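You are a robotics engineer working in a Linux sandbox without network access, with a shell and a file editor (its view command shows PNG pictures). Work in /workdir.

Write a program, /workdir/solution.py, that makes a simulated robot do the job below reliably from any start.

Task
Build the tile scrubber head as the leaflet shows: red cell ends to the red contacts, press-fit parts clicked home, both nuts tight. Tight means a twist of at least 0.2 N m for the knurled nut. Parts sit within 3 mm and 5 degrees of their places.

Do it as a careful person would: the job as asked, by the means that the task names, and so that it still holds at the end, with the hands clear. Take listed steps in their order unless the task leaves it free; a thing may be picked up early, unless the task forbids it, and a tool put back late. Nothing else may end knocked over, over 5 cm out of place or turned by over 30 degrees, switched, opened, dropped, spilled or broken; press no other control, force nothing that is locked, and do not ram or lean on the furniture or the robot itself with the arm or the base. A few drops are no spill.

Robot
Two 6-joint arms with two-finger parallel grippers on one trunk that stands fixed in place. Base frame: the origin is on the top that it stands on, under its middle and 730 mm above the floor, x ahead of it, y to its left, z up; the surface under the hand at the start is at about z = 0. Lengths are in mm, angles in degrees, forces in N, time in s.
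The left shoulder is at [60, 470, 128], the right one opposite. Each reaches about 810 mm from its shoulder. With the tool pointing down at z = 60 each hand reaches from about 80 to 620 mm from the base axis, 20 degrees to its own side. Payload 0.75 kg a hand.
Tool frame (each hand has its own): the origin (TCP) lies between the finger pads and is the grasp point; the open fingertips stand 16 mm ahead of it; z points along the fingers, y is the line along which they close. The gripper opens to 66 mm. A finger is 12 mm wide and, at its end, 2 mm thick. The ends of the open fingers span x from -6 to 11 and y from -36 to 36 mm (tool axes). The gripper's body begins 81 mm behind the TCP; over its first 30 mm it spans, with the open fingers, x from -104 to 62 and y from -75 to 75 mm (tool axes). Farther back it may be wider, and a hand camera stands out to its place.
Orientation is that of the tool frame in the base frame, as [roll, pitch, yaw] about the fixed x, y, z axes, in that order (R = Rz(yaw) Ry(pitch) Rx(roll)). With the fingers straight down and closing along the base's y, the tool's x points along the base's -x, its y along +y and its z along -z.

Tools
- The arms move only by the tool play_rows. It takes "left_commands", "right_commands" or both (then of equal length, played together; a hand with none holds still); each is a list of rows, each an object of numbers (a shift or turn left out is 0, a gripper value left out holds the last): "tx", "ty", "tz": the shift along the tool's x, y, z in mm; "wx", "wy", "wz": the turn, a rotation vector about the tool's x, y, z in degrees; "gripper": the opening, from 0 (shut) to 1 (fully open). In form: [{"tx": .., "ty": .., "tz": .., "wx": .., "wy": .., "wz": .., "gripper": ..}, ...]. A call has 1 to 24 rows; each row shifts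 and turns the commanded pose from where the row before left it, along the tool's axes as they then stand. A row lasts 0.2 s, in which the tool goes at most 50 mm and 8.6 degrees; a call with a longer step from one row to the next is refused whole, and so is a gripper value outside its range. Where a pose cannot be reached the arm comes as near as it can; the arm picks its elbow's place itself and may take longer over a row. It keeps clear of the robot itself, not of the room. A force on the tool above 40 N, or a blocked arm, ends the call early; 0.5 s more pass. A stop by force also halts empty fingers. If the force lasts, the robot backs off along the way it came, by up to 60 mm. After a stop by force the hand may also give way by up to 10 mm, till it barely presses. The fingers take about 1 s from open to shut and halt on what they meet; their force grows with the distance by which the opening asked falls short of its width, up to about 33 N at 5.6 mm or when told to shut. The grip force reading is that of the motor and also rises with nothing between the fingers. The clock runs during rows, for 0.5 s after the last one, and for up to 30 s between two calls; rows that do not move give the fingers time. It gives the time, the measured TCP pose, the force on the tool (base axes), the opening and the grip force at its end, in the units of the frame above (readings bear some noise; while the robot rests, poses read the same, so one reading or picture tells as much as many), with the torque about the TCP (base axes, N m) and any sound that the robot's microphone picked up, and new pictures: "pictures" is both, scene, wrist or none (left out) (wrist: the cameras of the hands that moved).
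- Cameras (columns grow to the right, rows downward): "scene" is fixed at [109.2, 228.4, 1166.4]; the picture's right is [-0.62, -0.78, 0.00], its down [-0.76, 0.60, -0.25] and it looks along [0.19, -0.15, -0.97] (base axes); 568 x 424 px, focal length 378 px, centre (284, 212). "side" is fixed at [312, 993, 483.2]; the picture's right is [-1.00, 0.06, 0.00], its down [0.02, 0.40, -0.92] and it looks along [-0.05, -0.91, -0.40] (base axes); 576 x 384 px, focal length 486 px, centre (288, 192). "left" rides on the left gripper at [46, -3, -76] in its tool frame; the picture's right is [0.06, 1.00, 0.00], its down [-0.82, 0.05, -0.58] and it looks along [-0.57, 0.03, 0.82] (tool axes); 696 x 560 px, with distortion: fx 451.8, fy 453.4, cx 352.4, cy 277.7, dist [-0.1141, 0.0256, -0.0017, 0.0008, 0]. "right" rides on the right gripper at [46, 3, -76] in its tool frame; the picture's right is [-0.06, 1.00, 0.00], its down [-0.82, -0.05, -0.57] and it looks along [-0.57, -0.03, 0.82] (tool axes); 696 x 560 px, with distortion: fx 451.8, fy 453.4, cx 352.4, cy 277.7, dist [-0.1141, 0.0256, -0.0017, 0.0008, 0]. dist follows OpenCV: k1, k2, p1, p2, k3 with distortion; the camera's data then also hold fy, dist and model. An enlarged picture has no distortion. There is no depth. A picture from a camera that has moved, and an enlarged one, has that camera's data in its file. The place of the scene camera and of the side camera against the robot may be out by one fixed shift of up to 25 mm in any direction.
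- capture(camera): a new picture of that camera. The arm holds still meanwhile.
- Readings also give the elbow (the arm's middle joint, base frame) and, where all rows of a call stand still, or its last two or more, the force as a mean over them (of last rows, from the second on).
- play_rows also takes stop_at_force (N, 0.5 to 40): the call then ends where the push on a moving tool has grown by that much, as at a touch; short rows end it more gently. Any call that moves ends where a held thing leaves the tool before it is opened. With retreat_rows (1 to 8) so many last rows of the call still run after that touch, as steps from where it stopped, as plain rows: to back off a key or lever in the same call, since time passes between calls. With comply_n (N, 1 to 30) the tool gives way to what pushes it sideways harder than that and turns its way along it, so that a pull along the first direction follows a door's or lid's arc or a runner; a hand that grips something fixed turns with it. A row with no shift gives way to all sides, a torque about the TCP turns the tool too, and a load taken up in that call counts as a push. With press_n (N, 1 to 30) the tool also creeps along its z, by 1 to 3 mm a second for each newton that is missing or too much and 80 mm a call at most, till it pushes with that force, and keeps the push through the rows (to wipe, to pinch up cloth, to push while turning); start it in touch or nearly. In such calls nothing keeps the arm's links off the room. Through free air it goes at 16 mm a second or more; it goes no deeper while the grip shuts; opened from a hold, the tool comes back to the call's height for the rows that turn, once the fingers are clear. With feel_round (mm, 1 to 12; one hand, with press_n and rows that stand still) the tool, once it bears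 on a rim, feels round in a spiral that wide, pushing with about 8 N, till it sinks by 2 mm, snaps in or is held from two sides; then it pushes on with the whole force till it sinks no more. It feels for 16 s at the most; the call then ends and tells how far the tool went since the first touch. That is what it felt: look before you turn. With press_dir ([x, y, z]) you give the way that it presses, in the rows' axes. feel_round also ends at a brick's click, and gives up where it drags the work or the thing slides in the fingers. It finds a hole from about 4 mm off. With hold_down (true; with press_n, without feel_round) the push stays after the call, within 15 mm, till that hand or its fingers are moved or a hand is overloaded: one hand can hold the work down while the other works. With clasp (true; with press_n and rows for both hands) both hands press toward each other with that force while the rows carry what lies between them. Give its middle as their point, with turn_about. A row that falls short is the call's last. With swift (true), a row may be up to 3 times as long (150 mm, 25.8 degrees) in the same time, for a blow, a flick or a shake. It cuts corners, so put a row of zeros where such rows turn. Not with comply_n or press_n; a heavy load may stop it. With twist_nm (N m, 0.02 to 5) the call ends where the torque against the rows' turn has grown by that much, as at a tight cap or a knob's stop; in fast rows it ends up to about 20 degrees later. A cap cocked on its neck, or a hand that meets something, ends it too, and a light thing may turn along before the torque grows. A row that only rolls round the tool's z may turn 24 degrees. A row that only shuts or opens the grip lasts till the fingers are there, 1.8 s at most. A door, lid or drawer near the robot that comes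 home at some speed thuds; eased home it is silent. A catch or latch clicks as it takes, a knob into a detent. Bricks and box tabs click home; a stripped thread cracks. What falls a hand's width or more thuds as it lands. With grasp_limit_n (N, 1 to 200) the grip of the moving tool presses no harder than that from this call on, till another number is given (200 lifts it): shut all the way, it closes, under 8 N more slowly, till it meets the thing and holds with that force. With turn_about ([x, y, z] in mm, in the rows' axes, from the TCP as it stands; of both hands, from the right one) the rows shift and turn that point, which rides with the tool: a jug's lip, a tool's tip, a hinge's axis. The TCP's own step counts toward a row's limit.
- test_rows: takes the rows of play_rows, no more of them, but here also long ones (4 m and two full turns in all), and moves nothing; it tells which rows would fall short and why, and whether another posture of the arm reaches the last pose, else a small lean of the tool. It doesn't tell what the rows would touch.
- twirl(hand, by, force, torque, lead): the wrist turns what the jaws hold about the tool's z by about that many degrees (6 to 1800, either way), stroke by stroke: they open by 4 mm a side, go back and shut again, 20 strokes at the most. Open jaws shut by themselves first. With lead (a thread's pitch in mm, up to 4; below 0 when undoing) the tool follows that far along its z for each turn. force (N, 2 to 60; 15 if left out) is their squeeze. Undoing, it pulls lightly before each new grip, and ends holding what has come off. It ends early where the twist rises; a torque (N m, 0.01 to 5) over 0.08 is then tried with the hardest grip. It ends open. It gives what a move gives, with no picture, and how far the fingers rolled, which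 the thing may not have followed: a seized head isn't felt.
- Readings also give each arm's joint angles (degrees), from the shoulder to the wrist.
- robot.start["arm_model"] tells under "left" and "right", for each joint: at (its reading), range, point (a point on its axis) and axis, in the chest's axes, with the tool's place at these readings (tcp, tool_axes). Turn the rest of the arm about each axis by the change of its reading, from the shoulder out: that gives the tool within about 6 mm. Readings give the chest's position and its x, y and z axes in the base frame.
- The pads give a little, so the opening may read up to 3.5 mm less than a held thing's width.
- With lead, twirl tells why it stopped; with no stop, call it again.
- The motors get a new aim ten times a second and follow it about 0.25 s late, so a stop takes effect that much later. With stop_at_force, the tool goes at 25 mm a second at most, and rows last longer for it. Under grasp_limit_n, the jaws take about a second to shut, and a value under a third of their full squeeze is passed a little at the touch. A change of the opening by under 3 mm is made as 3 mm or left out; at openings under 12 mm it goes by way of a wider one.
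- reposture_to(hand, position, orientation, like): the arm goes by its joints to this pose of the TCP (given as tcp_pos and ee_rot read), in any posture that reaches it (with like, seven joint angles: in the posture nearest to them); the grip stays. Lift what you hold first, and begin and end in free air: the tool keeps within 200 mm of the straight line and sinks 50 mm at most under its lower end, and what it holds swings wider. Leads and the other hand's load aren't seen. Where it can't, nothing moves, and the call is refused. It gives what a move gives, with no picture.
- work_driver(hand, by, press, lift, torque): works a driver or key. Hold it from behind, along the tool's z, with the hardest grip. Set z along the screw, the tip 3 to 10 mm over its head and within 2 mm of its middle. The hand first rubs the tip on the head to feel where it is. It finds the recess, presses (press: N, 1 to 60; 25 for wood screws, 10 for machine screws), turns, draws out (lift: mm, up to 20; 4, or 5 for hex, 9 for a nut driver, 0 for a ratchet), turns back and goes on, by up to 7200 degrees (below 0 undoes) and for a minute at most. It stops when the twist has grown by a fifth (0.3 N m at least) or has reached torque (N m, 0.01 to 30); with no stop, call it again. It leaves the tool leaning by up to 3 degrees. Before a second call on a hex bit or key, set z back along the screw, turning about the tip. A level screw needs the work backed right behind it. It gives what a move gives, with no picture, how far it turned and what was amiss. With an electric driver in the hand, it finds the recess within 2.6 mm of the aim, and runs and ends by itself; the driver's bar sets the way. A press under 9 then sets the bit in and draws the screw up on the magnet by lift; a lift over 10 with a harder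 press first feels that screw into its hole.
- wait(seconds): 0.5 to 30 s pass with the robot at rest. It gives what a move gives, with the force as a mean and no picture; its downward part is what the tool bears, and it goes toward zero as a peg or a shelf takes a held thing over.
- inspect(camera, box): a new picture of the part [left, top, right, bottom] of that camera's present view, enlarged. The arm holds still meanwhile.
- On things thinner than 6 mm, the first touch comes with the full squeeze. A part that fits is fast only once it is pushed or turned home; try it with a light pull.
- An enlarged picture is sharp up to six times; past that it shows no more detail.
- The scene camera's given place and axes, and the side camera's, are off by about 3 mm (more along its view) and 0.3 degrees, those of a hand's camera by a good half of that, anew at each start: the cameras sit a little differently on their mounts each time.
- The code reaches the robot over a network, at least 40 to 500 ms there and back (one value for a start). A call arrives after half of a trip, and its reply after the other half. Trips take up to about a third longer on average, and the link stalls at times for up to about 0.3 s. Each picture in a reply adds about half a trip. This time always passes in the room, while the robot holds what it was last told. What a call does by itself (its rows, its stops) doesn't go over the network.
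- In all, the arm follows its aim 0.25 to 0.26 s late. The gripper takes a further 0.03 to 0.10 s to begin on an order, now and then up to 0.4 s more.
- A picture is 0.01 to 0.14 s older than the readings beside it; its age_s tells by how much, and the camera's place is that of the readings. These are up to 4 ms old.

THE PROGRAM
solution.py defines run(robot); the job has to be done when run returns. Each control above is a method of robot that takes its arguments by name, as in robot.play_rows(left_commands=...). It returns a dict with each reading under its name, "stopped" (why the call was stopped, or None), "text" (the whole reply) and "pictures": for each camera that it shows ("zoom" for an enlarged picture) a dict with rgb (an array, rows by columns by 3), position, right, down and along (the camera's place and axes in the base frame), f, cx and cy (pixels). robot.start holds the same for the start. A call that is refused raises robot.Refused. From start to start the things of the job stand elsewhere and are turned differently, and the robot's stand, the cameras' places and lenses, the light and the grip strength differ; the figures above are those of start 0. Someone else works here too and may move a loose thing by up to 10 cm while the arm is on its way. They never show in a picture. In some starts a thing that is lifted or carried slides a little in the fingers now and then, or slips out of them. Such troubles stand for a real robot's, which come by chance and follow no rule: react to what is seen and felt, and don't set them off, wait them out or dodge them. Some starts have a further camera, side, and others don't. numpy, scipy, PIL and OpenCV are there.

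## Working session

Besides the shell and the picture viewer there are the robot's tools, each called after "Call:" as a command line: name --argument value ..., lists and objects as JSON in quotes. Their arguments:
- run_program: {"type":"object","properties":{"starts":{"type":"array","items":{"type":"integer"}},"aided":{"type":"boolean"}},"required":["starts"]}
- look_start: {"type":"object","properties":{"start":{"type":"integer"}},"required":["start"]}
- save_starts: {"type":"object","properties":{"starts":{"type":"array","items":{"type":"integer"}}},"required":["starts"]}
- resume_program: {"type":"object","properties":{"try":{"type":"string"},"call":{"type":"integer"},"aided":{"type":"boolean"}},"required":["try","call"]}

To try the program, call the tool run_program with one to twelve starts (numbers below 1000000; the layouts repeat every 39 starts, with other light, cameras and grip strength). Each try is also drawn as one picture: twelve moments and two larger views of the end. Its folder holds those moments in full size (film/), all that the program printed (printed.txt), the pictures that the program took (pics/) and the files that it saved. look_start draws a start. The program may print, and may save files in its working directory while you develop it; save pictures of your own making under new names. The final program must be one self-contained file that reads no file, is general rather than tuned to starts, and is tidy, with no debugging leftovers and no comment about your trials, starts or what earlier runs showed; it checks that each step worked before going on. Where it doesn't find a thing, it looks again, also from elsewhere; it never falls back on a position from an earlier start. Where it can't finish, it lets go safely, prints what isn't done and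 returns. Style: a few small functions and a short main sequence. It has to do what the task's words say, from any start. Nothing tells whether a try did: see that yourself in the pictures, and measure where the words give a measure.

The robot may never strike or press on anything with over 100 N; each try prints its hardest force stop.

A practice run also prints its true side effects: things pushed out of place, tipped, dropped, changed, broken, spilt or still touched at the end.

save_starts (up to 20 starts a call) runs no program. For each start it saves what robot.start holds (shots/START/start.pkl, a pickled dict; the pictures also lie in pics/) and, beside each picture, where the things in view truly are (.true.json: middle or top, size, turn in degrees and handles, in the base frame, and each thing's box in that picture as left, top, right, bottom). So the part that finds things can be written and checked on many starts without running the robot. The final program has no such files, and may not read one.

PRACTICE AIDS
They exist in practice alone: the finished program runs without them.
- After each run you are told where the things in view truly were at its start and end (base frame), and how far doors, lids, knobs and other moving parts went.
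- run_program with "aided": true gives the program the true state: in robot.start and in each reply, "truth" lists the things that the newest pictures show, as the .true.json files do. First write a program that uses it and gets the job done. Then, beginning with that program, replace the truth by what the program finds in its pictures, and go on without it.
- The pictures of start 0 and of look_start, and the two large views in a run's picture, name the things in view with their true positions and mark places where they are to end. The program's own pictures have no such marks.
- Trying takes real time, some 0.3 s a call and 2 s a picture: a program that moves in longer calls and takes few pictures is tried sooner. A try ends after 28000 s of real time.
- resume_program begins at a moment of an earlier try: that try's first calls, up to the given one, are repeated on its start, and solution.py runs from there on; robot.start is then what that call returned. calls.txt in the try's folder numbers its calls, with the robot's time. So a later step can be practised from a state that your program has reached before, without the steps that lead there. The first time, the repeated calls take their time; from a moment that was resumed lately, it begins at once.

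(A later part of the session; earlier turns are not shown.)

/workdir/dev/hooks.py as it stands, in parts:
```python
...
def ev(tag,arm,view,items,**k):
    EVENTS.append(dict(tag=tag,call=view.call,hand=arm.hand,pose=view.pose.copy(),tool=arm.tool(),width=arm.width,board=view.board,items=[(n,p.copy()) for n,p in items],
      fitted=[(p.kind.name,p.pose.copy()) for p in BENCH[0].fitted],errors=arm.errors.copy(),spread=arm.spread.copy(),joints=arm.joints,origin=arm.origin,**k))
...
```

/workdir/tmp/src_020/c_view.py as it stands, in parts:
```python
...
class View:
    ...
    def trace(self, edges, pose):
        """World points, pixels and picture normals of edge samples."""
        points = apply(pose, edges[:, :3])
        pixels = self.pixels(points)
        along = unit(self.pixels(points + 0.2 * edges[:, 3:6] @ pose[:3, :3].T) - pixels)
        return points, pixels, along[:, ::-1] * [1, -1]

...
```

```bash
cd /workdir; cat src/c_view.py src/e_find.py
```

```text
# ---------------------------------------------------------------- pictures and model fits

TONES = np.array([[0.33, 0.33, 0.33], [1.3, -1.3, 0.0], [0.55, 0.55, -1.1]], np.float32)
PALETTE = {  # lightness, redness and yellowness, against the board's
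    "board": [(0, 0, 0), (-0.6, 0.02, 0.05), (-0.3, 0.2, 0.05)],
    "table": [(0.1, -0.1, -0.21), (-0.25, -0.09, -0.18), (-0.7, -0.07, -0.14)],
    "grey": [(0.1, -0.24, -0.42), (-0.1, -0.24, -0.42)],
    "dark": [(-0.35, -0.22, -0.39), (-0.7, -0.22, -0.39), (-1.2, -0.17, -0.3)],
    "white": [(0.15, -0.18, -0.3), (0.45, -0.19, -0.31), (0.5, -0.23, -0.4)],
    "yellow": [(0, 0.05, 0.55), (-0.1, 0.03, 1.0), (-0.7, 0.08, 0.55), (0.4, -0.05, 0.45)],
    "orange": [(-0.2, 0.54, 0.74), (-0.5, 0.62, 1.1), (0.1, 0.38, 0.4)],
    "red": [(-0.42, 1.09, 0.24), (0, 0.6, -0.05)],
    "green": [(-0.45, -1.1, -0.24), (-0.1, -0.8, -0.25)],
    "blue": [(-0.1, -0.65, -1.05), (0.3, -0.4, -0.75)],
    "teal": [(-0.2, -1.03, -0.76), (-0.8, -0.85, -0.6)],
}
TONE_STEP, TONE_CELLS = np.array([0.08, 0.025, 0.025], np.float32), (41, 121, 121)


@functools.cache
def colour_table():
    """The index of the nearest palette colour for each cell of tones."""
    names = np.array([index for index, tones in enumerate(PALETTE.values()) for _ in tones], np.uint8)
    cells, weights = np.moveaxis(np.indices(TONE_CELLS, np.int8), 0, -1), np.array([0.3, 1, 1])
    tree = cKDTree(np.vstack(list(PALETTE.values())) * weights)
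    return np.array([names[tree.query((layer - np.floor_divide(TONE_CELLS, 2)) * TONE_STEP * weights)[1]] for layer in cells])


class View:
    """One picture with its camera's pose, the board's tone in that camera, and what stands in the way."""

    def __init__(self, picture, pose=None, screens=(), board=None):
        self.rgb, self.screens, self.board = picture["rgb"], list(screens), board
        self.pose = camera_pose(picture) if pose is None else pose
        self.focal = np.array([picture["f"], picture.get("fy", picture["f"])])
        self.centre = np.array([picture["cx"], picture["cy"]]) - 0.5
        self.distortion = np.array(picture.get("dist", np.zeros(5)), float)
        self.size = np.array(self.rgb.shape[1::-1])
        self.tones = np.log(cv2.GaussianBlur(self.rgb.astype(np.float32), (0, 0), 0.9) + 14) @ TONES.T
        self.slopes = [cv2.Sobel(self.tones, cv2.CV_32F, x, 1 - x, scale=1 / 8) for x in (1, 0)]
        self.grain = float(np.median(norm(self.slopes[0][::4, ::4])))

    def move(self, correction):
        """Moves the camera, and the screens that ride with it."""
        self.pose = correction @ self.pose
        self.screens = [(shape, correction @ pose, margin) for shape, pose, margin in self.screens]

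    def blurred(self, stride, low, high):
        """The slopes between two corners, spread so far that a search with this stride misses no edge."""
        window = slice(low[1], high[1]), slice(low[0], high[0])
        return [cv2.GaussianBlur(slope[window], (0, 0), stride / 2) * math.sqrt(1 + stride / 2) for slope in self.slopes]

    def coarse(self):
        return cv2.resize(self.tones, self.size // 6, interpolation=cv2.INTER_AREA)

    def tones_at(self, points):
        x, y = np.moveaxis(np.clip(self.pixels(points).round(), 0, self.size - 1).astype(int), -1, 0)
        return self.tones[y, x]

    def commonest_tone(self, points):
        """The commonest warm tone at these points."""
        tones = self.tones_at(points[self.shows(points)])
        kin = (norm((tones[:, None] - tones)[..., 1:]) < 0.05) & (tones[:, 2] > 0.15)
        return np.median(tones[kin[kin.sum(axis=1).argmax()]], axis=0)

    def colours(self):
        """Each pixel's index in the palette."""
        return colour_table()[tuple(np.uint8(np.clip((self.tones[..., k] - self.board[k]) / TONE_STEP[k] + count / 2, 0, count - 1))
                                    for k, count in enumerate(TONE_CELLS))]

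    def sharp(self):
        """1 where a pixel lies on a clear edge."""
        return np.float32(np.hypot(*(norm(slope) for slope in self.slopes)) > 0.02 + 3 * self.grain)

    def likeness(self, colours):
        """Each pixel's value in a table of colours, -1 for other colours and 0 where the view is blocked."""
        return np.array([colours.get(name, -1) for name in PALETTE], np.float32)[self.colours] * ~self.covered(self.screens)

    def covered(self, pieces):
        """The pixels that these placed shapes take up."""
        mask = np.zeros(self.rgb.shape[:2], np.uint8)
        for shape, pose, *_ in pieces:
            for solid in shape.solids:
                fill(mask, self.pixels(apply(pose, solid)), 1)
        return mask > 0

    def colour_at(self, points, name):
        """How many more of these points are seen in this colour than in others."""
        x, y = self.pixels(points[self.shows(points)]).round().astype(int).T
        return np.where(self.colours[y, x] == list(PALETTE).index(name), 1, -1).sum()

    def pixels(self, points):
        local = apply(inv(self.pose), points)
        flat = local[..., :2] / np.maximum(local[..., 2:], 5.0)
        x, y = flat[..., 0], flat[..., 1]
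        k1, k2, p1, p2, _ = self.distortion
        square = np.minimum(x * x + y * y, 2.0)
        skew = np.stack([2 * p1 * x * y + p2 * (square + 2 * x * x), p1 * (square + 2 * y * y) + 2 * p2 * x * y], -1)
        return (flat * (1 + k1 * square + k2 * square ** 2)[..., None] + skew) * self.focal + self.centre

    def on_plane(self, pixels, z):
        """Where the rays through these pixels meet the level plane at height z."""
        flat = cv2.undistortPoints(((np.reshape(pixels, (-1, 1, 2)) - self.centre) / self.focal), np.eye(3), self.distortion)
        rays = np.c_[flat[:, 0], np.ones(len(flat))] @ self.pose[:3, :3].T
        return self.pose[:3, 3] + rays * ((z - self.pose[2, 3]) / np.minimum(rays[:, 2], -0.05))[:, None]

    def scale_at(self, point):
        """Pixels for one millimetre at this point."""
        return self.focal[0] / max((point - self.pose[:3, 3]) @ self.pose[:3, 2], 20.0)

    def shows(self, points, border=4):
        pixels = self.pixels(points)
        inside = ((pixels > border) & (pixels < self.size - 1 - border)).all(axis=1)
        for shape, pose, margin in self.screens:
            back = inv(pose)
            inside[inside] = ~shape.hides(apply(back, self.pose[:3, 3]), apply(back, points[inside]), margin)
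        return inside

    def visible_edges(self, shape, pose):
        """Indices, and point, tangent and weight, of the shape's edge samples that the camera sees."""
        eye = apply(inv(pose), self.pose[:3, 3])
        edges = shape.candidates(eye)
        endwise = np.abs((unit(eye - edges[:, :3]) * edges[:, 3:6]).sum(1)) > 0.94
        index = np.flatnonzero((edges[:, 6] > 0) & ~endwise)
        index = index[self.shows(apply(pose, edges[index, :3]))]
        index = index[~shape.hides(eye, edges[index, :3])]
        return index, edges[index]

    def trace(self, edges, pose):
        """World points, pixels and picture normals of edge samples."""
        points = apply(pose, edges[:, :3])
        pixels = self.pixels(points)
        along = unit(self.pixels(points + 0.2 * edges[:, 3:6] @ pose[:3, :3].T) - pixels)
        return points, pixels, along[:, ::-1] * [1, -1]

    def strength(self, pixels, normals, slopes=None):
        """From 0 to 1, how clear an edge with these normals lies at these pixels (samples x offsets)."""
        grid = pixels.astype(np.float32)
        gx, gy = (cv2.remap(s, grid, None, cv2.INTER_LINEAR) for s in slopes or self.slopes)
        nx, ny = normals[:, 0, None, None].astype(np.float32), normals[:, 1, None, None].astype(np.float32)
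        across, along = norm(gx * nx + gy * ny), norm(gx * ny - gy * nx)
        clear = np.maximum(across - 0.9 * along - 0.5 * self.grain, 0)
        return clear / (clear + 0.02 + self.grain)

    def match(self, pixels, normals, reach):
        """Offset along each normal to the best edge within reach, and that edge's strength."""
        offsets = np.arange(-math.ceil(reach) - 1, math.ceil(reach) + 1.1, 0.5 if reach < 6 else 1.0)
        profile = self.strength(pixels[:, None] + offsets[:, None] * normals[:, None], normals)
        before, middle, after = profile[:, :-2], profile[:, 1:-1], profile[:, 2:]
        peaks = middle * ((middle >= before) & (middle > after))
        best = np.argmax(peaks * np.exp(-0.5 * (offsets[1:-1] / (0.6 * reach)) ** 2), axis=1)
        before, middle, after, peak = (a[np.arange(len(best)), best] for a in (before, middle, after, peaks))
        vertex = np.clip(0.5 * (before - after) / np.minimum(before - 2 * middle + after, -1e-6), -0.5, 0.5)
        return offsets[1:-1][best] + vertex * (offsets[1] - offsets[0]), peak

    def pull(self, points, normals, pivot):
        """How far each edge sample moves along its normal for each unit of a `nudged` step about pivot."""
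        pixels = self.pixels(points)
        shift = np.stack([((self.pixels(points + 0.1 * axis) - pixels) * normals).sum(1) * 10 for axis in np.eye(3)], 1)
        return np.c_[shift, np.radians(np.cross(points - pivot, shift))]


def fill(canvas, pixels, value):
    cv2.fillConvexPoly(canvas, cv2.convexHull((pixels * 8).astype(np.int32)), value, shift=3)


def camera_pose(picture):
    axes = np.column_stack([picture["right"], picture["down"], picture["along"]])
    return frame(picture["position"], Rotation.from_matrix(axes).as_matrix())


class Fit:
    """A shape's pose in a picture, the share and the length (mm) of its edges that agree, and their information matrix."""

    def __init__(self, pose, score=0.0, evidence=-1e3, information=np.zeros((6, 6))):
        self.pose, self.score, self.evidence, self.information = pose, score, evidence, information


def refine(view, shape, pose, prior, stiffness, reaches=(8, 5, 3, 2, 2)):
    """Pulls a pose onto the picture's edges; stiffness is the information matrix of the prior pose."""
    for reach in reaches:
        _, edges = view.visible_edges(shape, pose)
        if len(edges) < 12:
            return Fit(pose)
        points, pixels, normals = view.trace(edges, pose)
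        offsets, strength = view.match(pixels, normals, reach)
        pull, step, off = view.pull(points, normals, pose[:3, 3]), np.zeros(6), gap(prior, pose)
        for width in (0.6 * reach, 0.4 * reach, 0.3 * reach):
            weight = edges[:, 6] * strength / (1 + ((offsets - pull @ step) / width) ** 2) ** 2
            information = (pull.T * weight) @ pull / max(1.0, 0.15 * reach ** 2)
            drive = (pull.T * weight) @ offsets / max(1.0, 0.15 * reach ** 2)
            step = np.linalg.solve(information + stiffness, drive - stiffness @ off)
        pose = nudged(pose, step)
    agreement = strength * np.exp(-0.5 * ((offsets - pull @ step) / 1.2) ** 2)
    cell = max(2.0, shape.spacing * view.scale_at(pose[:3, 3]))
    _, index, crowd = np.unique((pixels // cell) @ [1, 4096], return_inverse=True, return_counts=True)
    evidence = ((agreement - 0.25) / crowd[index]).sum() * cell / view.scale_at(pose[:3, 3])
    return Fit(pose, float(np.average(agreement, weights=edges[:, 6])), evidence, information)


def firmness(shift, angle):
    """Information matrix for these standard deviations, in mm and degrees."""
    return np.diag(1 / np.r_[np.broadcast_to(shift, 3), np.broadcast_to(angle, 3)].astype(float) ** 2)


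def best_shifts(view, shape, pose, reach, stride, count=1):
    """Scores and pixel shifts of the best places for the shape's edges within reach pixels."""
    _, edges = view.visible_edges(shape, pose)
    if len(edges) < 12:
        return []
    edges = edges[::max(1, len(edges) // 150)]
    _, pixels, normals = view.trace(edges, pose)
    steps = np.arange(-(reach // stride), reach // stride + 1) * stride
    shifts = np.stack(np.meshgrid(steps, steps), -1).reshape(-1, 2)
    low, high = (pixels.min(axis=0) - reach - 5).clip(0).astype(int), (pixels.max(axis=0) + reach + 6).astype(int)
    scores = edges[:, 6] @ view.strength((pixels - low)[:, None] + shifts, normals, view.blurred(stride, low, high)) / edges[:, 6].sum()
    table = scores.reshape(len(steps), -1).astype(np.float32)
    peaks = np.flatnonzero(table == cv2.dilate(table, np.ones((3, 3))))
    return [(scores[i], shifts[i]) for i in peaks[np.argsort(-scores[peaks])][:count]]
# ---------------------------------------------------------------- heights, and finding parts

class Terrain:
    """The height of everything over the table, on a grid of millimetres."""
    CORNER, CELLS = np.array([-520, -700]), np.array([880, 1400])

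    def __init__(self, pieces, under=None):
        self.heights = np.full(self.CELLS, TABLE, np.float32) if under is None else under.heights.copy()
        for shape, pose in pieces:
            planes, starts = shape.planes
            for solid, faces in zip(shape.solids, np.split(planes, starts[1:])):
                normals = faces[:, :3] @ pose[:3, :3].T
                self.raise_to(apply(pose, solid), normals, faces[:, 3] - normals @ pose[:3, 3])

    def raise_to(self, corners, normals, offsets):
        low, high = self.cells(corners.min(axis=0)), self.cells(corners.max(axis=0)) + 1
        x, y = np.ogrid[low[0]:high[0], low[1]:high[1]]
        top, bottom = np.full(high - low, np.inf), np.full(high - low, -np.inf)
        for (a, b, c), offset in zip(normals, offsets):
            z = -(a * (x + self.CORNER[0]) + b * (y + self.CORNER[1]) + offset) / (c if abs(c) > 1e-4 else 1e-4)
            top, bottom = (np.minimum(top, z), bottom) if c > -1e-4 else (top, np.maximum(bottom, z))
        patch = self.heights[low[0]:high[0], low[1]:high[1]]
        np.maximum(patch, top, out=patch, where=top >= bottom, casting="unsafe")

    def cells(self, points):
        return np.clip(points[..., :2] - self.CORNER + 0.5, 0, self.CELLS - 1).astype(np.int32)

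    def grown(self, margin):
        wider = Terrain([], self)
        wider.heights = cv2.dilate(self.heights, cv2.getStructuringElement(cv2.MORPH_ELLIPSE, (2 * margin + 1,) * 2))
        return wider

    def clearance(self, points):
        """The least height over the terrain in each set of points."""
        cells = self.cells(points)
        return (points[..., 2] - self.heights[cells[..., 0], cells[..., 1]]).min(axis=-1)

    def levels(self, point, radius):
        """The heights that are common round a point, the commonest first."""
        cells = self.cells(point + np.vstack([circle(radius * share, 0, (0, 0), 12) for share in (0.3, 0.7, 1.0)]))
        return [level for level, count in collections.Counter(self.heights[tuple(cells.T)].round()).most_common(3) if count > 1]


def grounded(view, kind, poses, terrain=None, level=0.0):
    """The poses, slid along the line of sight till the part touches the terrain, or else the level."""
    poses = poses.copy()
    corners = kind.corners @ poses[:, :3, :3].swapaxes(1, 2)
    sight = poses[:, :3, 3] + poses[:, :3, :3] @ kind.middle - view.pose[:3, 3]
    for _ in range(2):
        points = corners + poses[:, None, :3, 3]
        height = np.clip(terrain.clearance(points) if terrain else points[..., 2].min(axis=1) - level, -40, 40)
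        poses[:, :3, 3] -= sight * (height / np.minimum(sight[:, 2], -0.3 * norm(sight)))[:, None]
    return poses


def support(kind, pose, terrain):
    """The height of the terrain under a part's core."""
    middle = apply(pose, kind.middle)
    return -float(terrain.clearance((middle + 0.7 * (apply(pose, kind.skin) - middle)) * (1, 1, 0)))


def matched(kind, pose, like):
    """The same placing of a part, spun about its axis till it is most like another pose."""
    local = pose[:3, :3].T @ like[:3, :3]
    spin = math.degrees(math.atan2(local[1, 0] - local[0, 1], local[0, 0] + local[1, 1]))
    return pose @ frame(rotation=rz(180 * round(spin / 180) if kind.boxy else spin))


def posed(kind, middle, rotations):
    poses = np.tile(np.eye(4), (len(rotations), 1, 1))
    poses[:, :3, :3], poses[:, :3, 3] = rotations, middle - rotations @ kind.middle
    return poses


def cover(view, kind, like, poses, reach):
    """Shifts each pose by up to reach (mm) to where its outline best covers the part's colours; gives covers and poses."""
    middle = apply(poses[0], kind.middle)
    scale, inner = view.scale_at(middle), 24
    outer = inner + math.ceil(16 * reach / kind.radius)
    half = round(outer / 16 * kind.radius * scale)
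    zoom, centre = outer / half, view.pixels(middle).round()
    crop = cv2.warpAffine(like, np.c_[np.eye(2), half - centre], (2 * half, 2 * half), flags=cv2.INTER_NEAREST)
    patch = cv2.resize(crop, (2 * outer, 2 * outer), interpolation=cv2.INTER_AREA)
    outlines = [(view.pixels(solid @ poses[:, :3, :3].swapaxes(1, 2) + poses[:, None, :3, 3]) - centre + 0.5) * zoom + inner - 0.5
                for solid in kind.rough.solids]
    covers, poses = np.zeros(len(poses)), poses.copy()
    for index, pose in enumerate(poses):
        template = np.zeros((2 * inner, 2 * inner), np.float32)
        for outline in outlines:
            fill(template, outline[index], 1)
        _, best, _, place = cv2.minMaxLoc(cv2.matchTemplate(patch, template, cv2.TM_CCORR))
        covers[index] = best / (math.pi * 16 ** 2)
        pose[:3, 3] += view.pose[:3, :2] @ (np.array(place) + inner - outer) / zoom / scale
    return covers, poses


def polish(view, kind, pose, stiffness):
    """The fit of a part's full shape, teeth and all, from a pose that is nearly right."""
    if kind is CELL:
        pose = max(pose, kind.flipped(pose), key=lambda way: view.colour_at(apply(way, RED_END), "red"))
    reaches = np.maximum(view.scale_at(pose[:3, 3]) * np.array([1.2, 0.8, 0.6, 0.5, 0.4]), 2)
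    starts = [pose @ frame(rotation=rz(90 * k / kind.teeth)) for k in range(4)] if kind.teeth else [pose]
    best = max((refine(view, kind.shape, start, start, stiffness, reaches[:2]) for start in starts), key=lambda fit: fit.evidence)
    return refine(view, kind.shape, best.pose, best.pose, stiffness, reaches[2:])


def rated(view, kind, like, fits):
    """The fits, the best first; their merit joins what the edges and the colours tell."""
    covers, _ = cover(view, kind, like, np.array([fit.pose for fit in fits]), 1.0)
    for fit, share in zip(fits, covers):
        fit.merit = fit.evidence / (2 * math.pi * kind.radius) + share + fit.score
    return sorted(fits, key=lambda fit: -fit.merit)


def track(view, kind, like, poses, reach, stiffness, tries=3):
    """The best fit of a part within reach (mm) of one of these poses, led by its edges."""
    scale = view.scale_at(apply(poses[0], kind.middle))
    stride, count = 2 + (scale > 2) + (reach * scale > 45), math.ceil(tries / len(poses))
    places = [(score, shifted(pose, view.pose[:3, :2] @ shift / scale))
              for pose in poses for score, shift in best_shifts(view, kind.rough, pose, int(reach * scale), stride, count)]
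    starts = [poses[0], *(pose for _, pose in sorted(places, key=lambda place: -place[0])[:tries])]
    reaches, unlike = np.maximum(min(kind.radius, 30) * scale * np.array([0.16, 0.11, 0.08]), 2.5), []
    for fit in rated(view, kind, like, [refine(view, kind.rough, pose, pose, stiffness, reaches) for pose in starts]):
        if all(norm(gap(other, matched(kind, fit.pose, other)) / (2, 2, 4, 8, 8, 8)) > 1 for other in unlike):
            unlike.append(fit.pose)
    return rated(view, kind, like, [polish(view, kind, pose, stiffness) for pose in unlike[:5]])[0]


def search(view, kind, like, poses, reach, stiffness, tries):
    """The best fit of a part within reach (mm) of one of these poses, led first by its colours."""
    covers, poses = cover(view, kind, like, poses, reach)
    return track(view, kind, like, poses[np.argsort(-covers)[:8 * tries]], 2 + 0.12 * kind.radius, stiffness, tries)


def seeds(view, kind, like, scale):
    """Pixels where the part's colours gather in a sharp spot of its size, the clearest first."""
    step = max(1, int(kind.radius * scale / 6))
    own, sharp = (cv2.resize(layer, None, fx=1 / step, fy=1 / step, interpolation=cv2.INTER_AREA) for layer in (like.clip(0), view.sharp))
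    sigma = 0.45 * kind.radius * scale / step
    spots = cv2.GaussianBlur(own, (0, 0), sigma) - cv2.GaussianBlur(own, (0, 0), 2.2 * sigma)
    y, x = np.nonzero((spots == cv2.dilate(spots, np.ones((5, 5)))) & (spots > 0.08))
    clearness = spots * np.minimum(cv2.GaussianBlur(sharp, (0, 0), 1.5 * sigma) * kind.radius * scale, 3)
    return (np.c_[x, y][np.argsort(-clearness[y, x])] + 0.5) * step - 0.5


def recognise(view, kind, like, point, terrain, method=search):
    """The best fit of a loose part at a point: in one of its rests, unless it clearly leans."""
    def fit_of(rotations, tilt, tries, handicap, **ground):
        poses = grounded(view, kind, posed(kind, point, rotations), **ground)
        fit = method(view, kind, like, poses, 0.5 * kind.radius, firmness((6, 6, 3), (tilt, tilt, 10)), tries)
        lowest = apply(fit.pose, kind.corners)
        astray = lowest[:, 2].min() - ground["level"] if "level" in ground else terrain.clearance(lowest)
        fit.merit -= handicap + 0.05 * max(0, abs(astray) - 4 - 0.01 * view.pose[2, 3])
        fit.merit -= 0.35 * ("level" in ground and abs(support(kind, fit.pose, terrain) - ground["level"]) > 2)
        return fit

    levels = terrain.levels(point, kind.radius + 6)
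    fits = [fit_of(kind.headings(rest, min(15, 600 / kind.radius)), 0.4, 4, 0.07 * (index > 0), level=level)
            for index, rest in enumerate(kind.rests) for level in levels]
    if kind.radius < 100:
        fits.append(fit_of(kind.attitudes, 10, 14, 0.12 if len(levels) > 1 else 0.35, terrain=terrain))
    return max(fits, key=lambda fit: fit.merit)


def locate(view, kind, terrain, wanted, around, ignored, most=3):
    """Fits of a loose part at those spots of its colours, outside the ignored pixels, for which wanted(point) holds; the best first."""
    like, fits = np.where(ignored, np.float32(-1), view.likeness(kind.colours)), []
    spots = seeds(view, kind, like, view.scale_at(around))
    for point in filter(wanted, view.on_plane(spots, around[2]) if len(spots) else []):
        explained = any(fit.merit > 0.9 and norm(apply(fit.pose, kind.middle) - point) < 1.1 * kind.radius for fit in fits)
        if len(fits) < most and not explained:
            fits.append(recognise(view, kind, like, point, terrain))
    return sorted(fits, key=lambda fit: -fit.merit)


def resting(kind, pose, terrain):
    """The pose as it is if the part lies flat in one of its rests, or None if it leans. On even ground it hardly can."""
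    up, middle = pose[2, :3], apply(pose, kind.middle)
    even = len(terrain.levels(middle, kind.radius + 2)) == 1
    for rest in kind.rests:
        across = rest[2, :2] * np.sign(rest[2, :2] @ up[:2]) if kind.boxy else unit(up[:2]) * norm(rest[2, :2])
        own = np.r_[across, rest[2, 2]]
        if own @ up > math.cos(math.radians(1.5 + (60 + 170 * even) / kind.radius)):
            flat = posed(kind, middle, (turn(np.degrees(np.cross(pose[:3, :3] @ own, UP))) @ pose[:3, :3])[None])[0]
            drop = support(kind, flat, terrain) - apply(flat, kind.corners)[:, 2].min()
            return shifted(flat, drop * UP) if abs(drop) < 7 + 4 * even else None
```

```bash
cd /workdir; awk '/ PART 0 /{f=1} f' runs/020_start40/trace.txt | grep -v "register True\|in dip" | cut -c1-170 | awk '$1>=38 && $1<=112' | head -70; echo; awk '/ PART 1 /{f=1} f' runs/020_start48/trace.txt | grep -v "register True\|in dip" | cut -c1-170 | awk '$1<=116' | head -75
```

```text
  38  112.2   sight fuse True  m1.69 s0.83 tilt 90 [-212.9  210.7  -10.1] moved [-1.   1.  -0.1] turned 0 arm [-0.8  1.1 -0.6  0.3  0.3 -0.1]
  39  113.3   fingers 30 -> 29.8 tip [-216.4  212.    -1.5]
  41  115.3   fingers 0 -> 18.9 tip [-216.4  211.1  -11.9]
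  42  117.7   let go None w18.9
  42  117.7   hold s0.80 e34 slid [ 2.8 -0.1  0.6 -0.1  4.8 -0.4] at [-202.   211.4   11.6] ax [-57.1   1.1] F [  0.5   0.9 -10.1] w18.9
  42  117.7   flipped e26 
  42  117.7  place SEAT tooltilt 33 q [  59.   37.   72.  -34.   59. -103.]
  44  125.6   hold s0.85 e27 slid [-0.3  0.1  1.2  0.1  3.4  0.3] at [44.5 75.8 43.6] ax [-3.8  0.5] F [-7.6 13.2  0.8] w18.9
  44  125.6   off [-0.4 -2.2  7.1]
  45  128.0   stroke from [ 0.1 -1.7  2.1] to [-1.8  1.1 -2.8] [0.2 0.3 0.2]
  45  128.0   hold s0.85 e26 slid [ 0.1  0.  -0.1  0.1 -0.  -0.2] at [42.6 78.7 39.1] ax [-0.   0.1] F [-11.7  16.8  -1.7] w18.9
  45  128.0   off [-1.4  0.7  2.6]
  46  130.3   stroke from [-1.7  1.2 -2.4] to [ 0.1 -0.2 -0.2] [-0.1  0.  -0.2]
  46  130.3   hold s0.87 e27 slid [ 0.  -0.  -0.1 -0.1  0.   0.2] at [44.6 77.  41.4] ax [-0.3  0.5] F [ 0.  -1.7  3.6] w18.9
  46  130.3   off [ 0.5 -0.9  4.9]
  46  130.3  lined up h 4.9
  47  133.1   dip 12.9 push 2 went [-1.   1.4 -5.8] F [-5.   5.7 11. ]
  47  133.1   hold s0.85 e26 slid [-0.   0.   0.1  0.1  0.1 -0.2] at [43.5 78.8 35.3] ax [ 0.1 -0.2] F [-5.   5.7 11. ] w18.9
  47  133.1   off [-0.5  0.7 -1.1]
  48  135.1   hold s0.85 e27 slid [-0.   0.   0.  -0.1 -0.   0.3] at [44.5 78.4 35.2] ax [-0.8 -0.1] F [  4.4 -10.5  18.9] w18.9
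  48  135.1   off [0.3 0.3 8. ]
  49  139.1   wiggle
  49  139.1   hold s0.86 e27 slid [ 0.  -0.  -0.  -0.1  0.   0. ] at [44.6 78.4 35.2] ax [-0.6  0.1] F [-6.7 12.4 10. ] w18.9
  49  139.1   off [0.5 0.4 8. ]
  50  141.3   hold s0.85 e26 slid [ 0.1  0.   0.  -0.   0.1 -0.1] at [45.7 77.1 34.8] ax [-0.7  0.7] F [-7.7 11.  11. ] w18.9
  50  141.3   off [ 1.6 -0.8  7.6]
  51  145.3   wiggle
  51  145.3   hold s0.85 e27 slid [-0.1  0.1  0.2  0.  -0.1 -0. ] at [44.9 78.2 34.7] ax [-0.7  0.3] F [-7.  13.4  9.8] w18.9
  51  145.3   off [0.8 0.2 7.5]
  52  146.8   dip 1.0 push 9 went [-0. -0. -0.] F [  7.1 -13.9  16.4]
  53  147.8   dip 1.0 push 15 went [-0.   0.1 -0. ] F [ 2.7 -3.7 15.4]
  54  148.8   dip 1.0 push 21 went [-0.2  0.1 -0. ] F [ 11.8 -18.9  24. ]
  55  149.8   dip 1.0 push 27 went [-0.1  0.1 -0. ] F [ 12.4 -16.9  27.1]
  56  150.7 STOPPED stopped in row 2 (left hand): the force on the tool passed its limit at 40 N (the readings
  57  151.5   hold s0.85 e27 slid [-0.  -0.   0.  -0.1 -0.  -0.1] at [45.  78.4 34.6] ax [-1.3 -0.1] F [-2.9  3.9 -1.6] w18.9
  57  151.5   off [0.7 0.3 7.4]
  58  154.7   let go 26 w25.7
  58  154.7   SEEN s0.51 e16 [-0.9  0.1  2.7 -0.4 -0.5  2.4]
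  58  154.7  TAMP
  64  170.1   stroke from [ 1.1 -0.   9.8] to [-1.3  0.3 -2.6] [-0.1  0.   0.1]
  65  171.7   dip 6.4 push 2 went [-0.7  0.7 -8.6] F [ 1.6 -2.2  5.3]
  66  172.9   dip 1.0 push 9 went [-0.3  0.2 -1.3] F [ 12.6 -15.8  19.8]
  67  173.9   dip 1.0 push 15 went [-1.6 -0.3 -0.1] F [ 3.4 -4.4 19.1]
  68  174.9   dip 1.0 push 21 went [-1.7 -0.2 -0.6] F [ 14.8 -16.7  28.1]
  69  176.1 STOPPED stopped in row 2 (left hand): the force on the tool passed its limit at 40 N (the readings
  70  177.3   dip 1.0 push 33 went [-2.9  0.1 -1.2] F [  9.1 -12.2  28.7]
  71  178.4 STOPPED stopped in row 2 (left hand): the force on the tool passed its limit at 40 N (the readings
  72  179.7 STOPPED stopped in row 4 (left hand): the force on the tool passed its limit at 40 N (the readings
  73  180.9   dip 1.0 push 22 went [-0.2  0.3 -0.5] F [-1.4  1.2 12.4]
  74  182.1   dip 1.0 push 33 went [-0.2  0.2 -0. ] F [ 15.9 -20.5  28.8]
  75  182.9 STOPPED stopped in row 2 (left hand): the force on the tool passed its limit at 40 N (the readings
  76  184.3 STOPPED stopped in row 4 (left hand): the force on the tool passed its limit at 40 N (the readings
  77  185.5   dip 1.0 push 20 went [ -5.    3.7 -15.6] F [-4.3  5.1  1.8]
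  79  190.2 STOPPED stopped in row 3 (left hand): the force on the tool passed its limit at 44 N (the readings
  80  191.4   dip 1.0 push 20 went [-0.2  0.1 -0. ] F [ 5.2 -7.3 13.1]
  82  196.2 STOPPED stopped in row 3 (left hand): the force on the tool passed its limit at 41 N (the readings
  83  197.3 STOPPED stopped in row 3 (left hand): the force on the tool passed its limit at 48 N (the readings
  84  199.7   let go None w0.0
  84  199.7 SETBACK in tamp the part does not click home
  85  203.4   let go 8 w8.1
 101  213.7 survey origin [394.1 -42.9  17. ] missing [] inside ['fuse'] scene moved [ 0.1  0.1  0.   0.   0.  -0. ]
 101  213.7 PART 0 fuse cpu 61
 103  244.2 overlook [44.  78.  36.5] 190 left
 103  244.2   UNSEEN s0.31 e12 [-1.8 -0.9 11.2 -3.3 -0.5 -0.3]
 104  250.2   sight fuse True T m1.45 s0.63 tilt 49 [48.6 77.6 45.4] moved [ 5.6 -0.6  2.5] turned 48 arm [-0.3 -0.7  0.6 -0.1 -0.   0. ]
 104  250.2  grip left w20 tooltilt 26 q [  57.   39.   64.  -26.   65. -111.]
 106  265.8   sight fuse True  m1.53 s0.64 tilt 48 [48.6 77.9 45.5] moved [0.  0.3 0.1] turned -1 arm [ 0.3  0.   0.2  0.  -0.1  0. ]
 107  267.2   fingers 30 -> 29.8 tip [52.3 80.5 56.6]
 109  269.6   fingers 0 -> 18.9 tip [53.5 77.5 45. ]
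 110  272.0   let go None w18.9

  41  108.5 PART 1 control module cpu 29
  42  114.2   sight control module True T m1.85 s0.80 tilt 0 [144.    9.4  12.9] moved [ 1.4 -0.5 -0.1] turned 0 arm [ 0.1  0.3  1.4  0.1 -0.1 -0. ]
  42  114.2  grip left w22 tooltilt 30 q [44. 47. 55. -2. 47.  6.]
  43  117.6   sight control module True  m1.65 s0.76 tilt 0 [143.4   9.9  13. ] moved [-0.6  0.5  0.1] turned 0 arm [-0.5  0.4 -0.5  0.1  0.2  0. ]
  44  118.7   fingers 32 -> 31.7 tip [143.   12.   25.8]
  45  120.5   stroke from [-1.2  2.7 -7.5] to [ 0.4 -0.2 -4.9] [0.1 0.1 0.1]
  47  122.4   fingers 0 -> 20.8 tip [144.3   9.3  21.9]
  48  124.8   let go None w20.8
  48  124.8   hold s0.76 e73 slid [-0.4  0.1  0.1 -0.  -0.4 -0.1] at [142.4  11.5  16.1] ax [ 0.1 -0.2] F [-2.4  2.2 -8.6] w20.8
  48  124.8   flipped e32 
  48  124.8  place SEAT tooltilt 30 q [ 47.  48.  48.  24.  62. -49.]
  49  128.6   hold s0.73 e67 slid [-0.1  0.  -0.4 -0.1 -0.6  0.2] at [ 44.5 -55.9  48. ] ax [-1.   1.4] F [-18.9  20.7  -3.9] w20.8
  49  128.6   off [ 0.3 -0.6 11.5]
  49  128.6  lined up h 11.5
  50  132.0   dip 19.5 push 2 went [ -0.3   0.8 -12.9] F [ 3.1 -3.9 10. ]
  50  132.0   hold s0.69 e62 slid [ 0.1  0.2 -0.2 -0.4  0.   0.1] at [ 44.2 -54.6  35.3] ax [-0.7  0.5] F [ 3.1 -3.9 10. ] w20.8
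  50  132.0   off [ 0.   0.5 -1.2]
  51  134.1   hold s0.70 e62 slid [-0.1  0.1  0.1 -0.2 -0.  -0.2] at [ 44.3 -55.   34.8] ax [-0.7  0.6] F [-7.4  7.6  8.5] w20.8
  51  134.1   off [0.2 0.2 7.6]
  52  138.4   wiggle
  52  138.4   hold s0.68 e50 slid [ 0.1  0.1 -0.2 -0.1  0.2 -0.2] at [ 44.4 -55.2  33.4] ax [-0.4  0.4] F [-9.2 11.1  8.3] w20.8
  52  138.4   off [ 0.3 -0.1  6.2]
  53  140.1   dip 1.0 push 9 went [-0.3  0.2 -1.3] F [ 18.2 -18.7  16.9]
  54  141.3   dip 1.0 push 15 went [-0.   0.1 -0. ] F [ 19.1 -21.2  20.8]
  55  142.3 STOPPED stopped in row 2 (left hand): the force on the tool passed its limit at 40 N (the readings
  56  143.1   hold s0.67 e48 slid [ 0.1 -0.  -0.1  0.  -0.1  0.1] at [ 44.4 -55.   32.4] ax [-0.9  0.3] F [-14.1  14.3  -5.6] w20.8
  56  143.1   off [0.2 0.1 5.2]
  57  146.5   let go 28 w27.8
  57  146.5   SEEN s0.78 e61 [ 0.1  0.   4.7  0.9 -0.3 -0.2]
  57  146.5  TAMP
  64  164.5   stroke from [ 3.8 -1.2 14.1] to [-0.2 -0.7 -2.2] [ 0.1  0.1 -0.1]
  65  166.1   dip 6.8 push 2 went [-0.5 -0.7 -4.6] F [2.1 2.1 9.6]
  66  167.1   dip 1.0 push 9 went [-0.  -0.1 -0.1] F [ 7.7  8.3 18.8]
  67  168.1   dip 1.0 push 15 went [ 1.1 -2.1 -0.5] F [ 3.9  4.7 20.7]
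  68  169.0   dip 1.0 push 21 went [-0.1  0.  -0. ] F [ 4.1  5.7 23.6]
  69  170.0   dip 1.0 push 27 went [-0.4  0.  -1.3] F [14.4 17.  32. ]
  70  170.8 STOPPED stopped in row 2 (right hand): the force on the tool passed its limit at 40 N (the reading
  71  172.2 STOPPED stopped in row 3 (right hand): the force on the tool passed its limit at 40 N (the reading
  72  173.5 STOPPED stopped in row 3 (right hand): the force on the tool passed its limit at 40 N (the reading
  73  174.7   dip 1.0 push 22 went [-0.2 -0.4 -0.1] F [17.5 18.6 21. ]
  74  176.0 STOPPED stopped in row 3 (right hand): the force on the tool passed its limit at 40 N (the reading
  75  177.1 STOPPED stopped in row 3 (right hand): the force on the tool passed its limit at 40 N (the reading
  76  178.4 STOPPED stopped in row 4 (right hand): the force on the tool passed its limit at 40 N (the reading
  77  179.6   dip 1.0 push 20 went [-0.  -0.3  0.2] F [ 4.6  3.4 13.1]
  78  182.0 STOPPED stopped in row 10 (right hand): the force on the tool passed its limit at 40 N (the readin
  79  183.2   dip 1.0 push 20 went [-0.1 -0.1  0.1] F [-6.5 -7.5  7.9]
  80  185.3 STOPPED stopped in row 8 (right hand): the force on the tool passed its limit at 40 N (the reading
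  81  186.4   dip 1.0 push 20 went [-0.3 -0.5 -0.4] F [-6.  -6.   9.3]
  83  190.8 STOPPED stopped in row 2 (right hand): the force on the tool passed its limit at 41 N (the reading
  84  191.9 STOPPED stopped in row 3 (right hand): the force on the tool passed its limit at 40 N (the reading
  85  194.3   let go None w0.0
  85  194.3 SETBACK in tamp the part does not click home
  86  197.9   let go 8 w8.1
 102  208.2 survey origin [399.7   8.7  17. ] missing [] inside ['control module'] scene moved [-0.4  0.5 -0.  -0.  -0.  -0.1]
 102  208.2 PART 1 control module cpu 54
 104  234.5 overlook [ 44.  -55.   36.5] 190 right
 104  234.5   SEEN s0.72 e90 [-0.1  0.3  1.2  3.6  1.9 -0.8]
 104  234.5  TAMP
 106  238.9   stroke from [ 0.3  1.  11.4] to [-0.7  0.1 -0.2] [-0.1 -0.   0.3]
 107  240.6   dip 8.8 push 2 went [-0.2 -0.5 -5.9] F [10.2 12.4 15.6]
 108  241.6   dip 1.0 push 9 went [-0.  -0.  -0.1] F [14.  15.6 20.9]
 109  242.6   dip 1.0 push 15 went [-0.  -0.1  0.1] F [ -9.9 -10.6  12. ]
 110  243.5   dip 1.0 push 21 went [-0.1 -0.  -0.1] F [ 3.4  4.  21.4]
 111  244.5   dip 1.0 push 27 went [-1.1  1.1 -1.1] F [10.4 12.3 29.2]
 112  245.4 STOPPED stopped in row 2 (right hand): the force on the tool passed its limit at 40 N (the reading
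 112  245.4 HEARD snap
 113  248.0   let go None w0.0
 113  248.0 PART 2 motor cpu 55
```

```bash
cd /workdir; cat dev/lib.py | head -30; cat src/b_shape.py; cat > tmp/t41.py <<'EOF'
__name__='x'
exec(open('/workdir/dev/ev.py').read())
import os
for d in sorted(glob.glob('runs/01[7-9]_start*')+glob.glob('runs/020_start*')):
    if not os.path.exists(d+'/trace.txt'): continue
    T=open(d+'/trace.txt').read().split('\n');part=None;out=[]
    for l in T:
        w=l.split()
        if ' PART ' in l: part=int(w[3])
        if part in (0,1):
            if ' grip ' in l: g=' '.join(w[3:7])
            if 'place SEAT' in l: out.append('\n   P%d c%s %s seat%s'%(part,w[0],g,w[5]))
            if 'HEARD snap' in l: out.append('snap@'+w[0])
            if ' TAMP' in l: out.append('TAMP')
            if 'SETBACK' in l and 'in dip' not in l: out.append('SB')
    o=' '.join(out)
    print(d[5:],' | '.join(x.strip() for x in o.split('\n') if 'tooltilt 5' in x or 'tooltilt 4' in x or 'tooltilt 6' in x or 'TAMP' in x or 'SB' in x))
EOF
python3 tmp/t41.py | cut -c1-220
```

```text
import glob,pickle,sys,time
for f in sorted(glob.glob('/workdir/src/[a-y]_*.py')): exec(compile(open(f).read(),f,'exec'))
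np.set_printoptions(precision=2,suppress=True,linewidth=200)
def rpose(r,h): return frame(r[h+'_tcp_pos'],Rotation.from_euler('xyz',r[h+'_ee_rot'],degrees=True).as_matrix())
def draw(view,items,k=1,gamma=.65,im=None):
    if im is None: im=(255*(view.rgb[:,:,::-1]/255.)**gamma).astype(np.uint8); im=cv2.resize(im,None,fx=k,fy=k,interpolation=cv2.INTER_CUBIC)
    for it in items:
        shape,pose=it[:2];col=it[2] if len(it)>2 else (255,0,255)
        _,e=view.visible_edges(shape,pose)
        for p in view.pixels(apply(pose,e[:,:3])): cv2.circle(im,tuple(((p+.5)*k*16-8).astype(int)),14,col,-1,cv2.LINE_AA,4)
    return im
def sheet(ims,cols,name='/workdir/tmp/a.png',size=None):
    if size is None: size=ims[0].shape[1::-1]
    ims=[cv2.resize(i,size,interpolation=cv2.INTER_AREA) for i in ims]
    while len(ims)%cols: ims.append(ims[0]*0)
    cv2.imwrite(name,np.vstack([np.hstack(ims[i:i+cols]) for i in range(0,len(ims),cols)]))
# ---------------------------------------------------------------- shapes

class Shape:
    """Edges to look for in pictures, and the convex solids that hide them."""

    def __init__(self, spacing=1.5):
        self.spacing = spacing
        self.edges = np.zeros((0, 13))  # point, tangent, two face normals, weight
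        self.cones, self.solids = [], []

    def line(self, start, end, normals=(0,) * 6, weight=1.0):
        start, end = np.asarray(start, float), np.asarray(end, float)
        count = max(1, round(norm(end - start) / self.spacing))
        points = start + (np.arange(count)[:, None] + 0.5) / count * (end - start)
        rest = np.tile(np.r_[unit(end - start), normals, weight], (count, 1))
        self.edges = np.vstack([self.edges, np.c_[points, rest]])
        return self

    def outline(self, corners, z, weight=1.0):
        for start, end in zip(corners, np.roll(corners, -1, axis=0)):
            self.line([*start, z], [*end, z], weight=weight)
        return self

    def ring(self, radius, z, at=(0, 0), weight=1.0):
        count = max(12, round(2 * math.pi * radius / self.spacing))
        points, tangents = circle(radius, z, at, count), np.cross(UP, circle(1, 0, (0, 0), count))
        self.edges = np.vstack([self.edges, np.c_[points, tangents, np.zeros((count, 6)), np.full(count, weight)]])
        return self

    def solid(self, corners):
        self.solids.append(np.asarray(corners, float))
        return self

    def turned(self, profile, at=(0, 0)):
        """A round body; profile lists (radius, z, weight of the ring there) from the bottom up."""
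        for radius, z, weight in profile:
            if weight:
                self.ring(radius, z, at, weight)
        for (r0, z0, _), (r1, z1, _) in zip(profile, profile[1:]):
            if z1 > z0:
                self.solid(np.vstack([circle(r0, z0, at, 16), circle(r1, z1, at, 16)]))
            if z1 > z0 + 1.8:
                self.cones.append((*at, r0, z0, r1, z1))
        return self

    def block(self, size, z0, z1, at=(0, 0), foot=1.0):
        corners = rectangle(size, at)
        self.outline(corners, z1)
        if foot:
            self.outline(corners, z0, foot)
        for corner in corners:
            self.line([*corner, z0], [*corner, z1])
        return self.solid([[*corner, z] for corner in corners for z in (z0, z1)])

    def hoop(self, inner, outer, z0, z1):
        """The solids of a round wall."""
        for angle in range(0, 360, 30):
            self.solid([rz(angle + more) @ [r, 0, z] for more in (0, 30) for r in (inner * 1.035, outer) for z in (z0, z1)])
        return self

    def gear(self, teeth, root, tip, z0, z1, land=0.15, base=0.36):
        """A toothed disc; land and base are a tooth's half widths at tip and root, in pitches."""
        angles = (np.arange(teeth)[:, None] + [-base, -land, land, base]).ravel() * 2 * math.pi / teeth
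        corners = np.c_[np.cos(angles), np.sin(angles)] * np.tile([root, tip, tip, root], teeth)[:, None]
        for start, end in zip(corners, np.roll(corners, -1, axis=0)):
            outward = unit(np.cross([*(end - start), 0], UP))
            for z, cap in ((z0, -UP), (z1, UP)):
                self.line([*start, z], [*end, z], np.r_[outward, cap], 0.5)
        for corner in corners[1::4] + corners[2::4]:
            self.line([*corner / 2, z0 + 1], [*corner / 2, z1 - 1], np.r_[unit(corner), 0, unit(corner), 0], 0.1)
        middle = 0.7 * root + 0.3 * tip
        return self.solid(np.vstack([circle(middle, z0, (0, 0), 16), circle(middle, z1, (0, 0), 16)]))

    def planes(self):
        """The faces of all solids, and the index at which each solid's faces start."""
        faces = [np.unique(ConvexHull(solid).equations.round(4), axis=0) for solid in self.solids]
        return np.vstack(faces).astype(np.float32), np.cumsum([0] + [len(f) for f in faces[:-1]])

    def depth_of(self, points):
        """How deep each point lies in the solids; negative outside."""
        planes, starts = self.planes
        return -np.maximum.reduceat(points @ planes[:, :3].T + planes[:, 3], starts, axis=-1).min(axis=-1)

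    def hides(self, eye, points, margin=-0.3):
        """Which points lie behind the solids, grown by margin, as seen from eye."""
        planes, starts = self.planes
        at_eye = planes[:, :3] @ eye.astype(np.float32) + planes[:, 3] - margin
        slope = (points - eye).astype(np.float32) @ planes[:, :3].T
        slope[slope == 0] = 1e-6
        crossing = -at_eye / slope
        enter = np.maximum.reduceat(np.where(slope < 0, crossing, 0), starts, axis=1)
        leave = np.minimum.reduceat(np.where(slope > 0, crossing, 1), starts, axis=1)
        return (enter < np.minimum(leave, 1)).any(axis=1)

    def candidates(self, eye):
        """Points, tangents and weights of all edges and of the round bodies' outlines from eye."""
        found = [self.edges[:, [0, 1, 2, 3, 4, 5, 12]]]
        for x, y, r0, z0, r1, z1 in self.cones:
            off = eye[:2] - (x, y)
            radius_at_eye = r0 + (r1 - r0) * (eye[2] - z0) / (z1 - z0)
            spread = math.acos(np.clip(radius_at_eye / max(norm(off), 1e-6), -1, 1))
            count = max(1, round((z1 - z0) / self.spacing))
            for angle in math.atan2(off[1], off[0]) + np.array([spread, -spread]):
                start, end = (np.array([x + r * math.cos(angle), y + r * math.sin(angle), z]) for r, z in ((r0, z0), (r1, z1)))
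                points = start + (np.arange(count)[:, None] + 0.5) / count * (end - start)
                found.append(np.c_[points, np.tile(np.r_[unit(end - start), 0.3 < spread < 2.8], (count, 1))])
        found = np.vstack(found)
        sight = eye - self.edges[:, :3]
        facing = np.maximum((sight * self.edges[:, 6:9]).sum(1), (sight * self.edges[:, 9:12]).sum(1))
        found[:len(facing), 6] *= facing >= 0
        return found


class Group:
    """Several placed shapes that are fitted as one."""

    def __init__(self, pieces):
        self.pieces, self.spacing = pieces, 2.5
        self.solids = [apply(pose, solid) for shape, pose in pieces for solid in shape.solids]

    def hides(self, eye, points, margin=-0.3):
        hidden = np.zeros(len(points), bool)
        for shape, pose in self.pieces:
            back = inv(pose)
            hidden[~hidden] = shape.hides(apply(back, eye), apply(back, points[~hidden]), margin)
        return hidden

    def candidates(self, eye):
        found = [(shape.candidates(apply(inv(pose), eye)), pose) for shape, pose in self.pieces]
        return np.vstack([np.c_[apply(pose, e[:, :3]), e[:, 3:6] @ pose[:3, :3].T, e[:, 6]] for e, pose in found])


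def circle(radius, z, at, count):
    angles = np.arange(count) * 2 * math.pi / count
    return np.c_[at[0] + radius * np.cos(angles), at[1] + radius * np.sin(angles), np.full(count, float(z))]


def rectangle(size, at=(0, 0)):
    return np.array([[-1, -1], [1, -1], [1, 1], [-1, 1]]) * np.asarray(size) / 2 + at
017_start1 
017_start15 
017_start18 
017_start3 
017_start5 
017_start7 
018_start20 
018_start21 P0 c48 right w14 tooltilt 38 seat38 SB SB SB SB SB SB SB SB
018_start22 SB | P1 c106 right w34 tooltilt 15 seat18 TAMP snap@126
018_start23 SB | P0 c73 left w20 tooltilt 52 seat38 snap@80
018_start24 
018_start25 SB | P0 c109 left w20 tooltilt 45 seat45 snap@115 | P1 c124 right w34 tooltilt 0 seat1 SB | P1 c131 right w34 tooltilt 0 seat21 SB
018_start26 P0 c34 left w20 tooltilt 52 seat39 snap@43
018_start27 P1 c72 left w22 tooltilt 30 seat31 TAMP snap@96
018_start28 P0 c41 right w20 tooltilt 45 seat45 snap@50
018_start29 
018_start30 SB SB SB SB | P0 c142 right w14 tooltilt 38 seat38 snap@151 SB
018_start31 P0 c43 left w20 tooltilt 52 seat38 snap@53
019_start32 P0 c59 right w14 tooltilt 30 seat30 TAMP snap@87
019_start33 P1 c52 right w34 tooltilt 0 seat1 TAMP snap@75
019_start34 
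019_start35 SB | P1 c87 right w34 tooltilt 15 seat15 SB SB TAMP snap@126
019_start36 
019_start37 SB SB SB SB SB SB SB SB SB SB SB SB
019_start38 
019_start39 P0 c44 left w20 tooltilt 52 seat38 snap@51 | P1 c59 right w34 tooltilt 30 seat20 SB TAMP SB TAMP SB SB | P1 c224 right w22 tooltilt 60 seat22 TAMP SB TAMP SB SB TAMP SB SB
019_start41 SB SB SB SB SB | P0 c153 left w20 tooltilt 52 seat39 snap@164
019_start43 P1 c94 left w34 tooltilt 30 seat32 TAMP snap@120
019_start60 P0 c51 right w14 tooltilt 38 seat38 snap@60 SB
019_start67 P0 c42 right w20 tooltilt 52 seat38 snap@52
020_start40 P0 c42 left w20 tooltilt 52 seat33 TAMP SB
020_start42 P0 c45 left w20 tooltilt 52 seat38 snap@53
020_start44 P0 c44 left w20 tooltilt 52 seat38 snap@50
020_start45 P0 c42 left w20 tooltilt 52 seat33 TAMP SB SB SB SB SB SB SB SB SB SB SB SB SB SB SB
020_start46 
020_start47 
020_start48 P1 c48 left w22 tooltilt 30 seat30 TAMP SB TAMP snap@112
020_start49 
020_start50 P0 c38 left w14 tooltilt 15 seat16 TAMP snap@59
020_start76 P0 c43 left w20 tooltilt 52 seat38 snap@52 | P1 c63 right w34 tooltilt 30 seat25 TAMP snap@101
020_start78 P0 c41 left w20 tooltilt 52 seat33 snap@52 SB
020_start80 P0 c45 left w20 tooltilt 52 seat42 snap@60 | P1 c71 left w22 tooltilt 35 seat30 TAMP snap@93
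```

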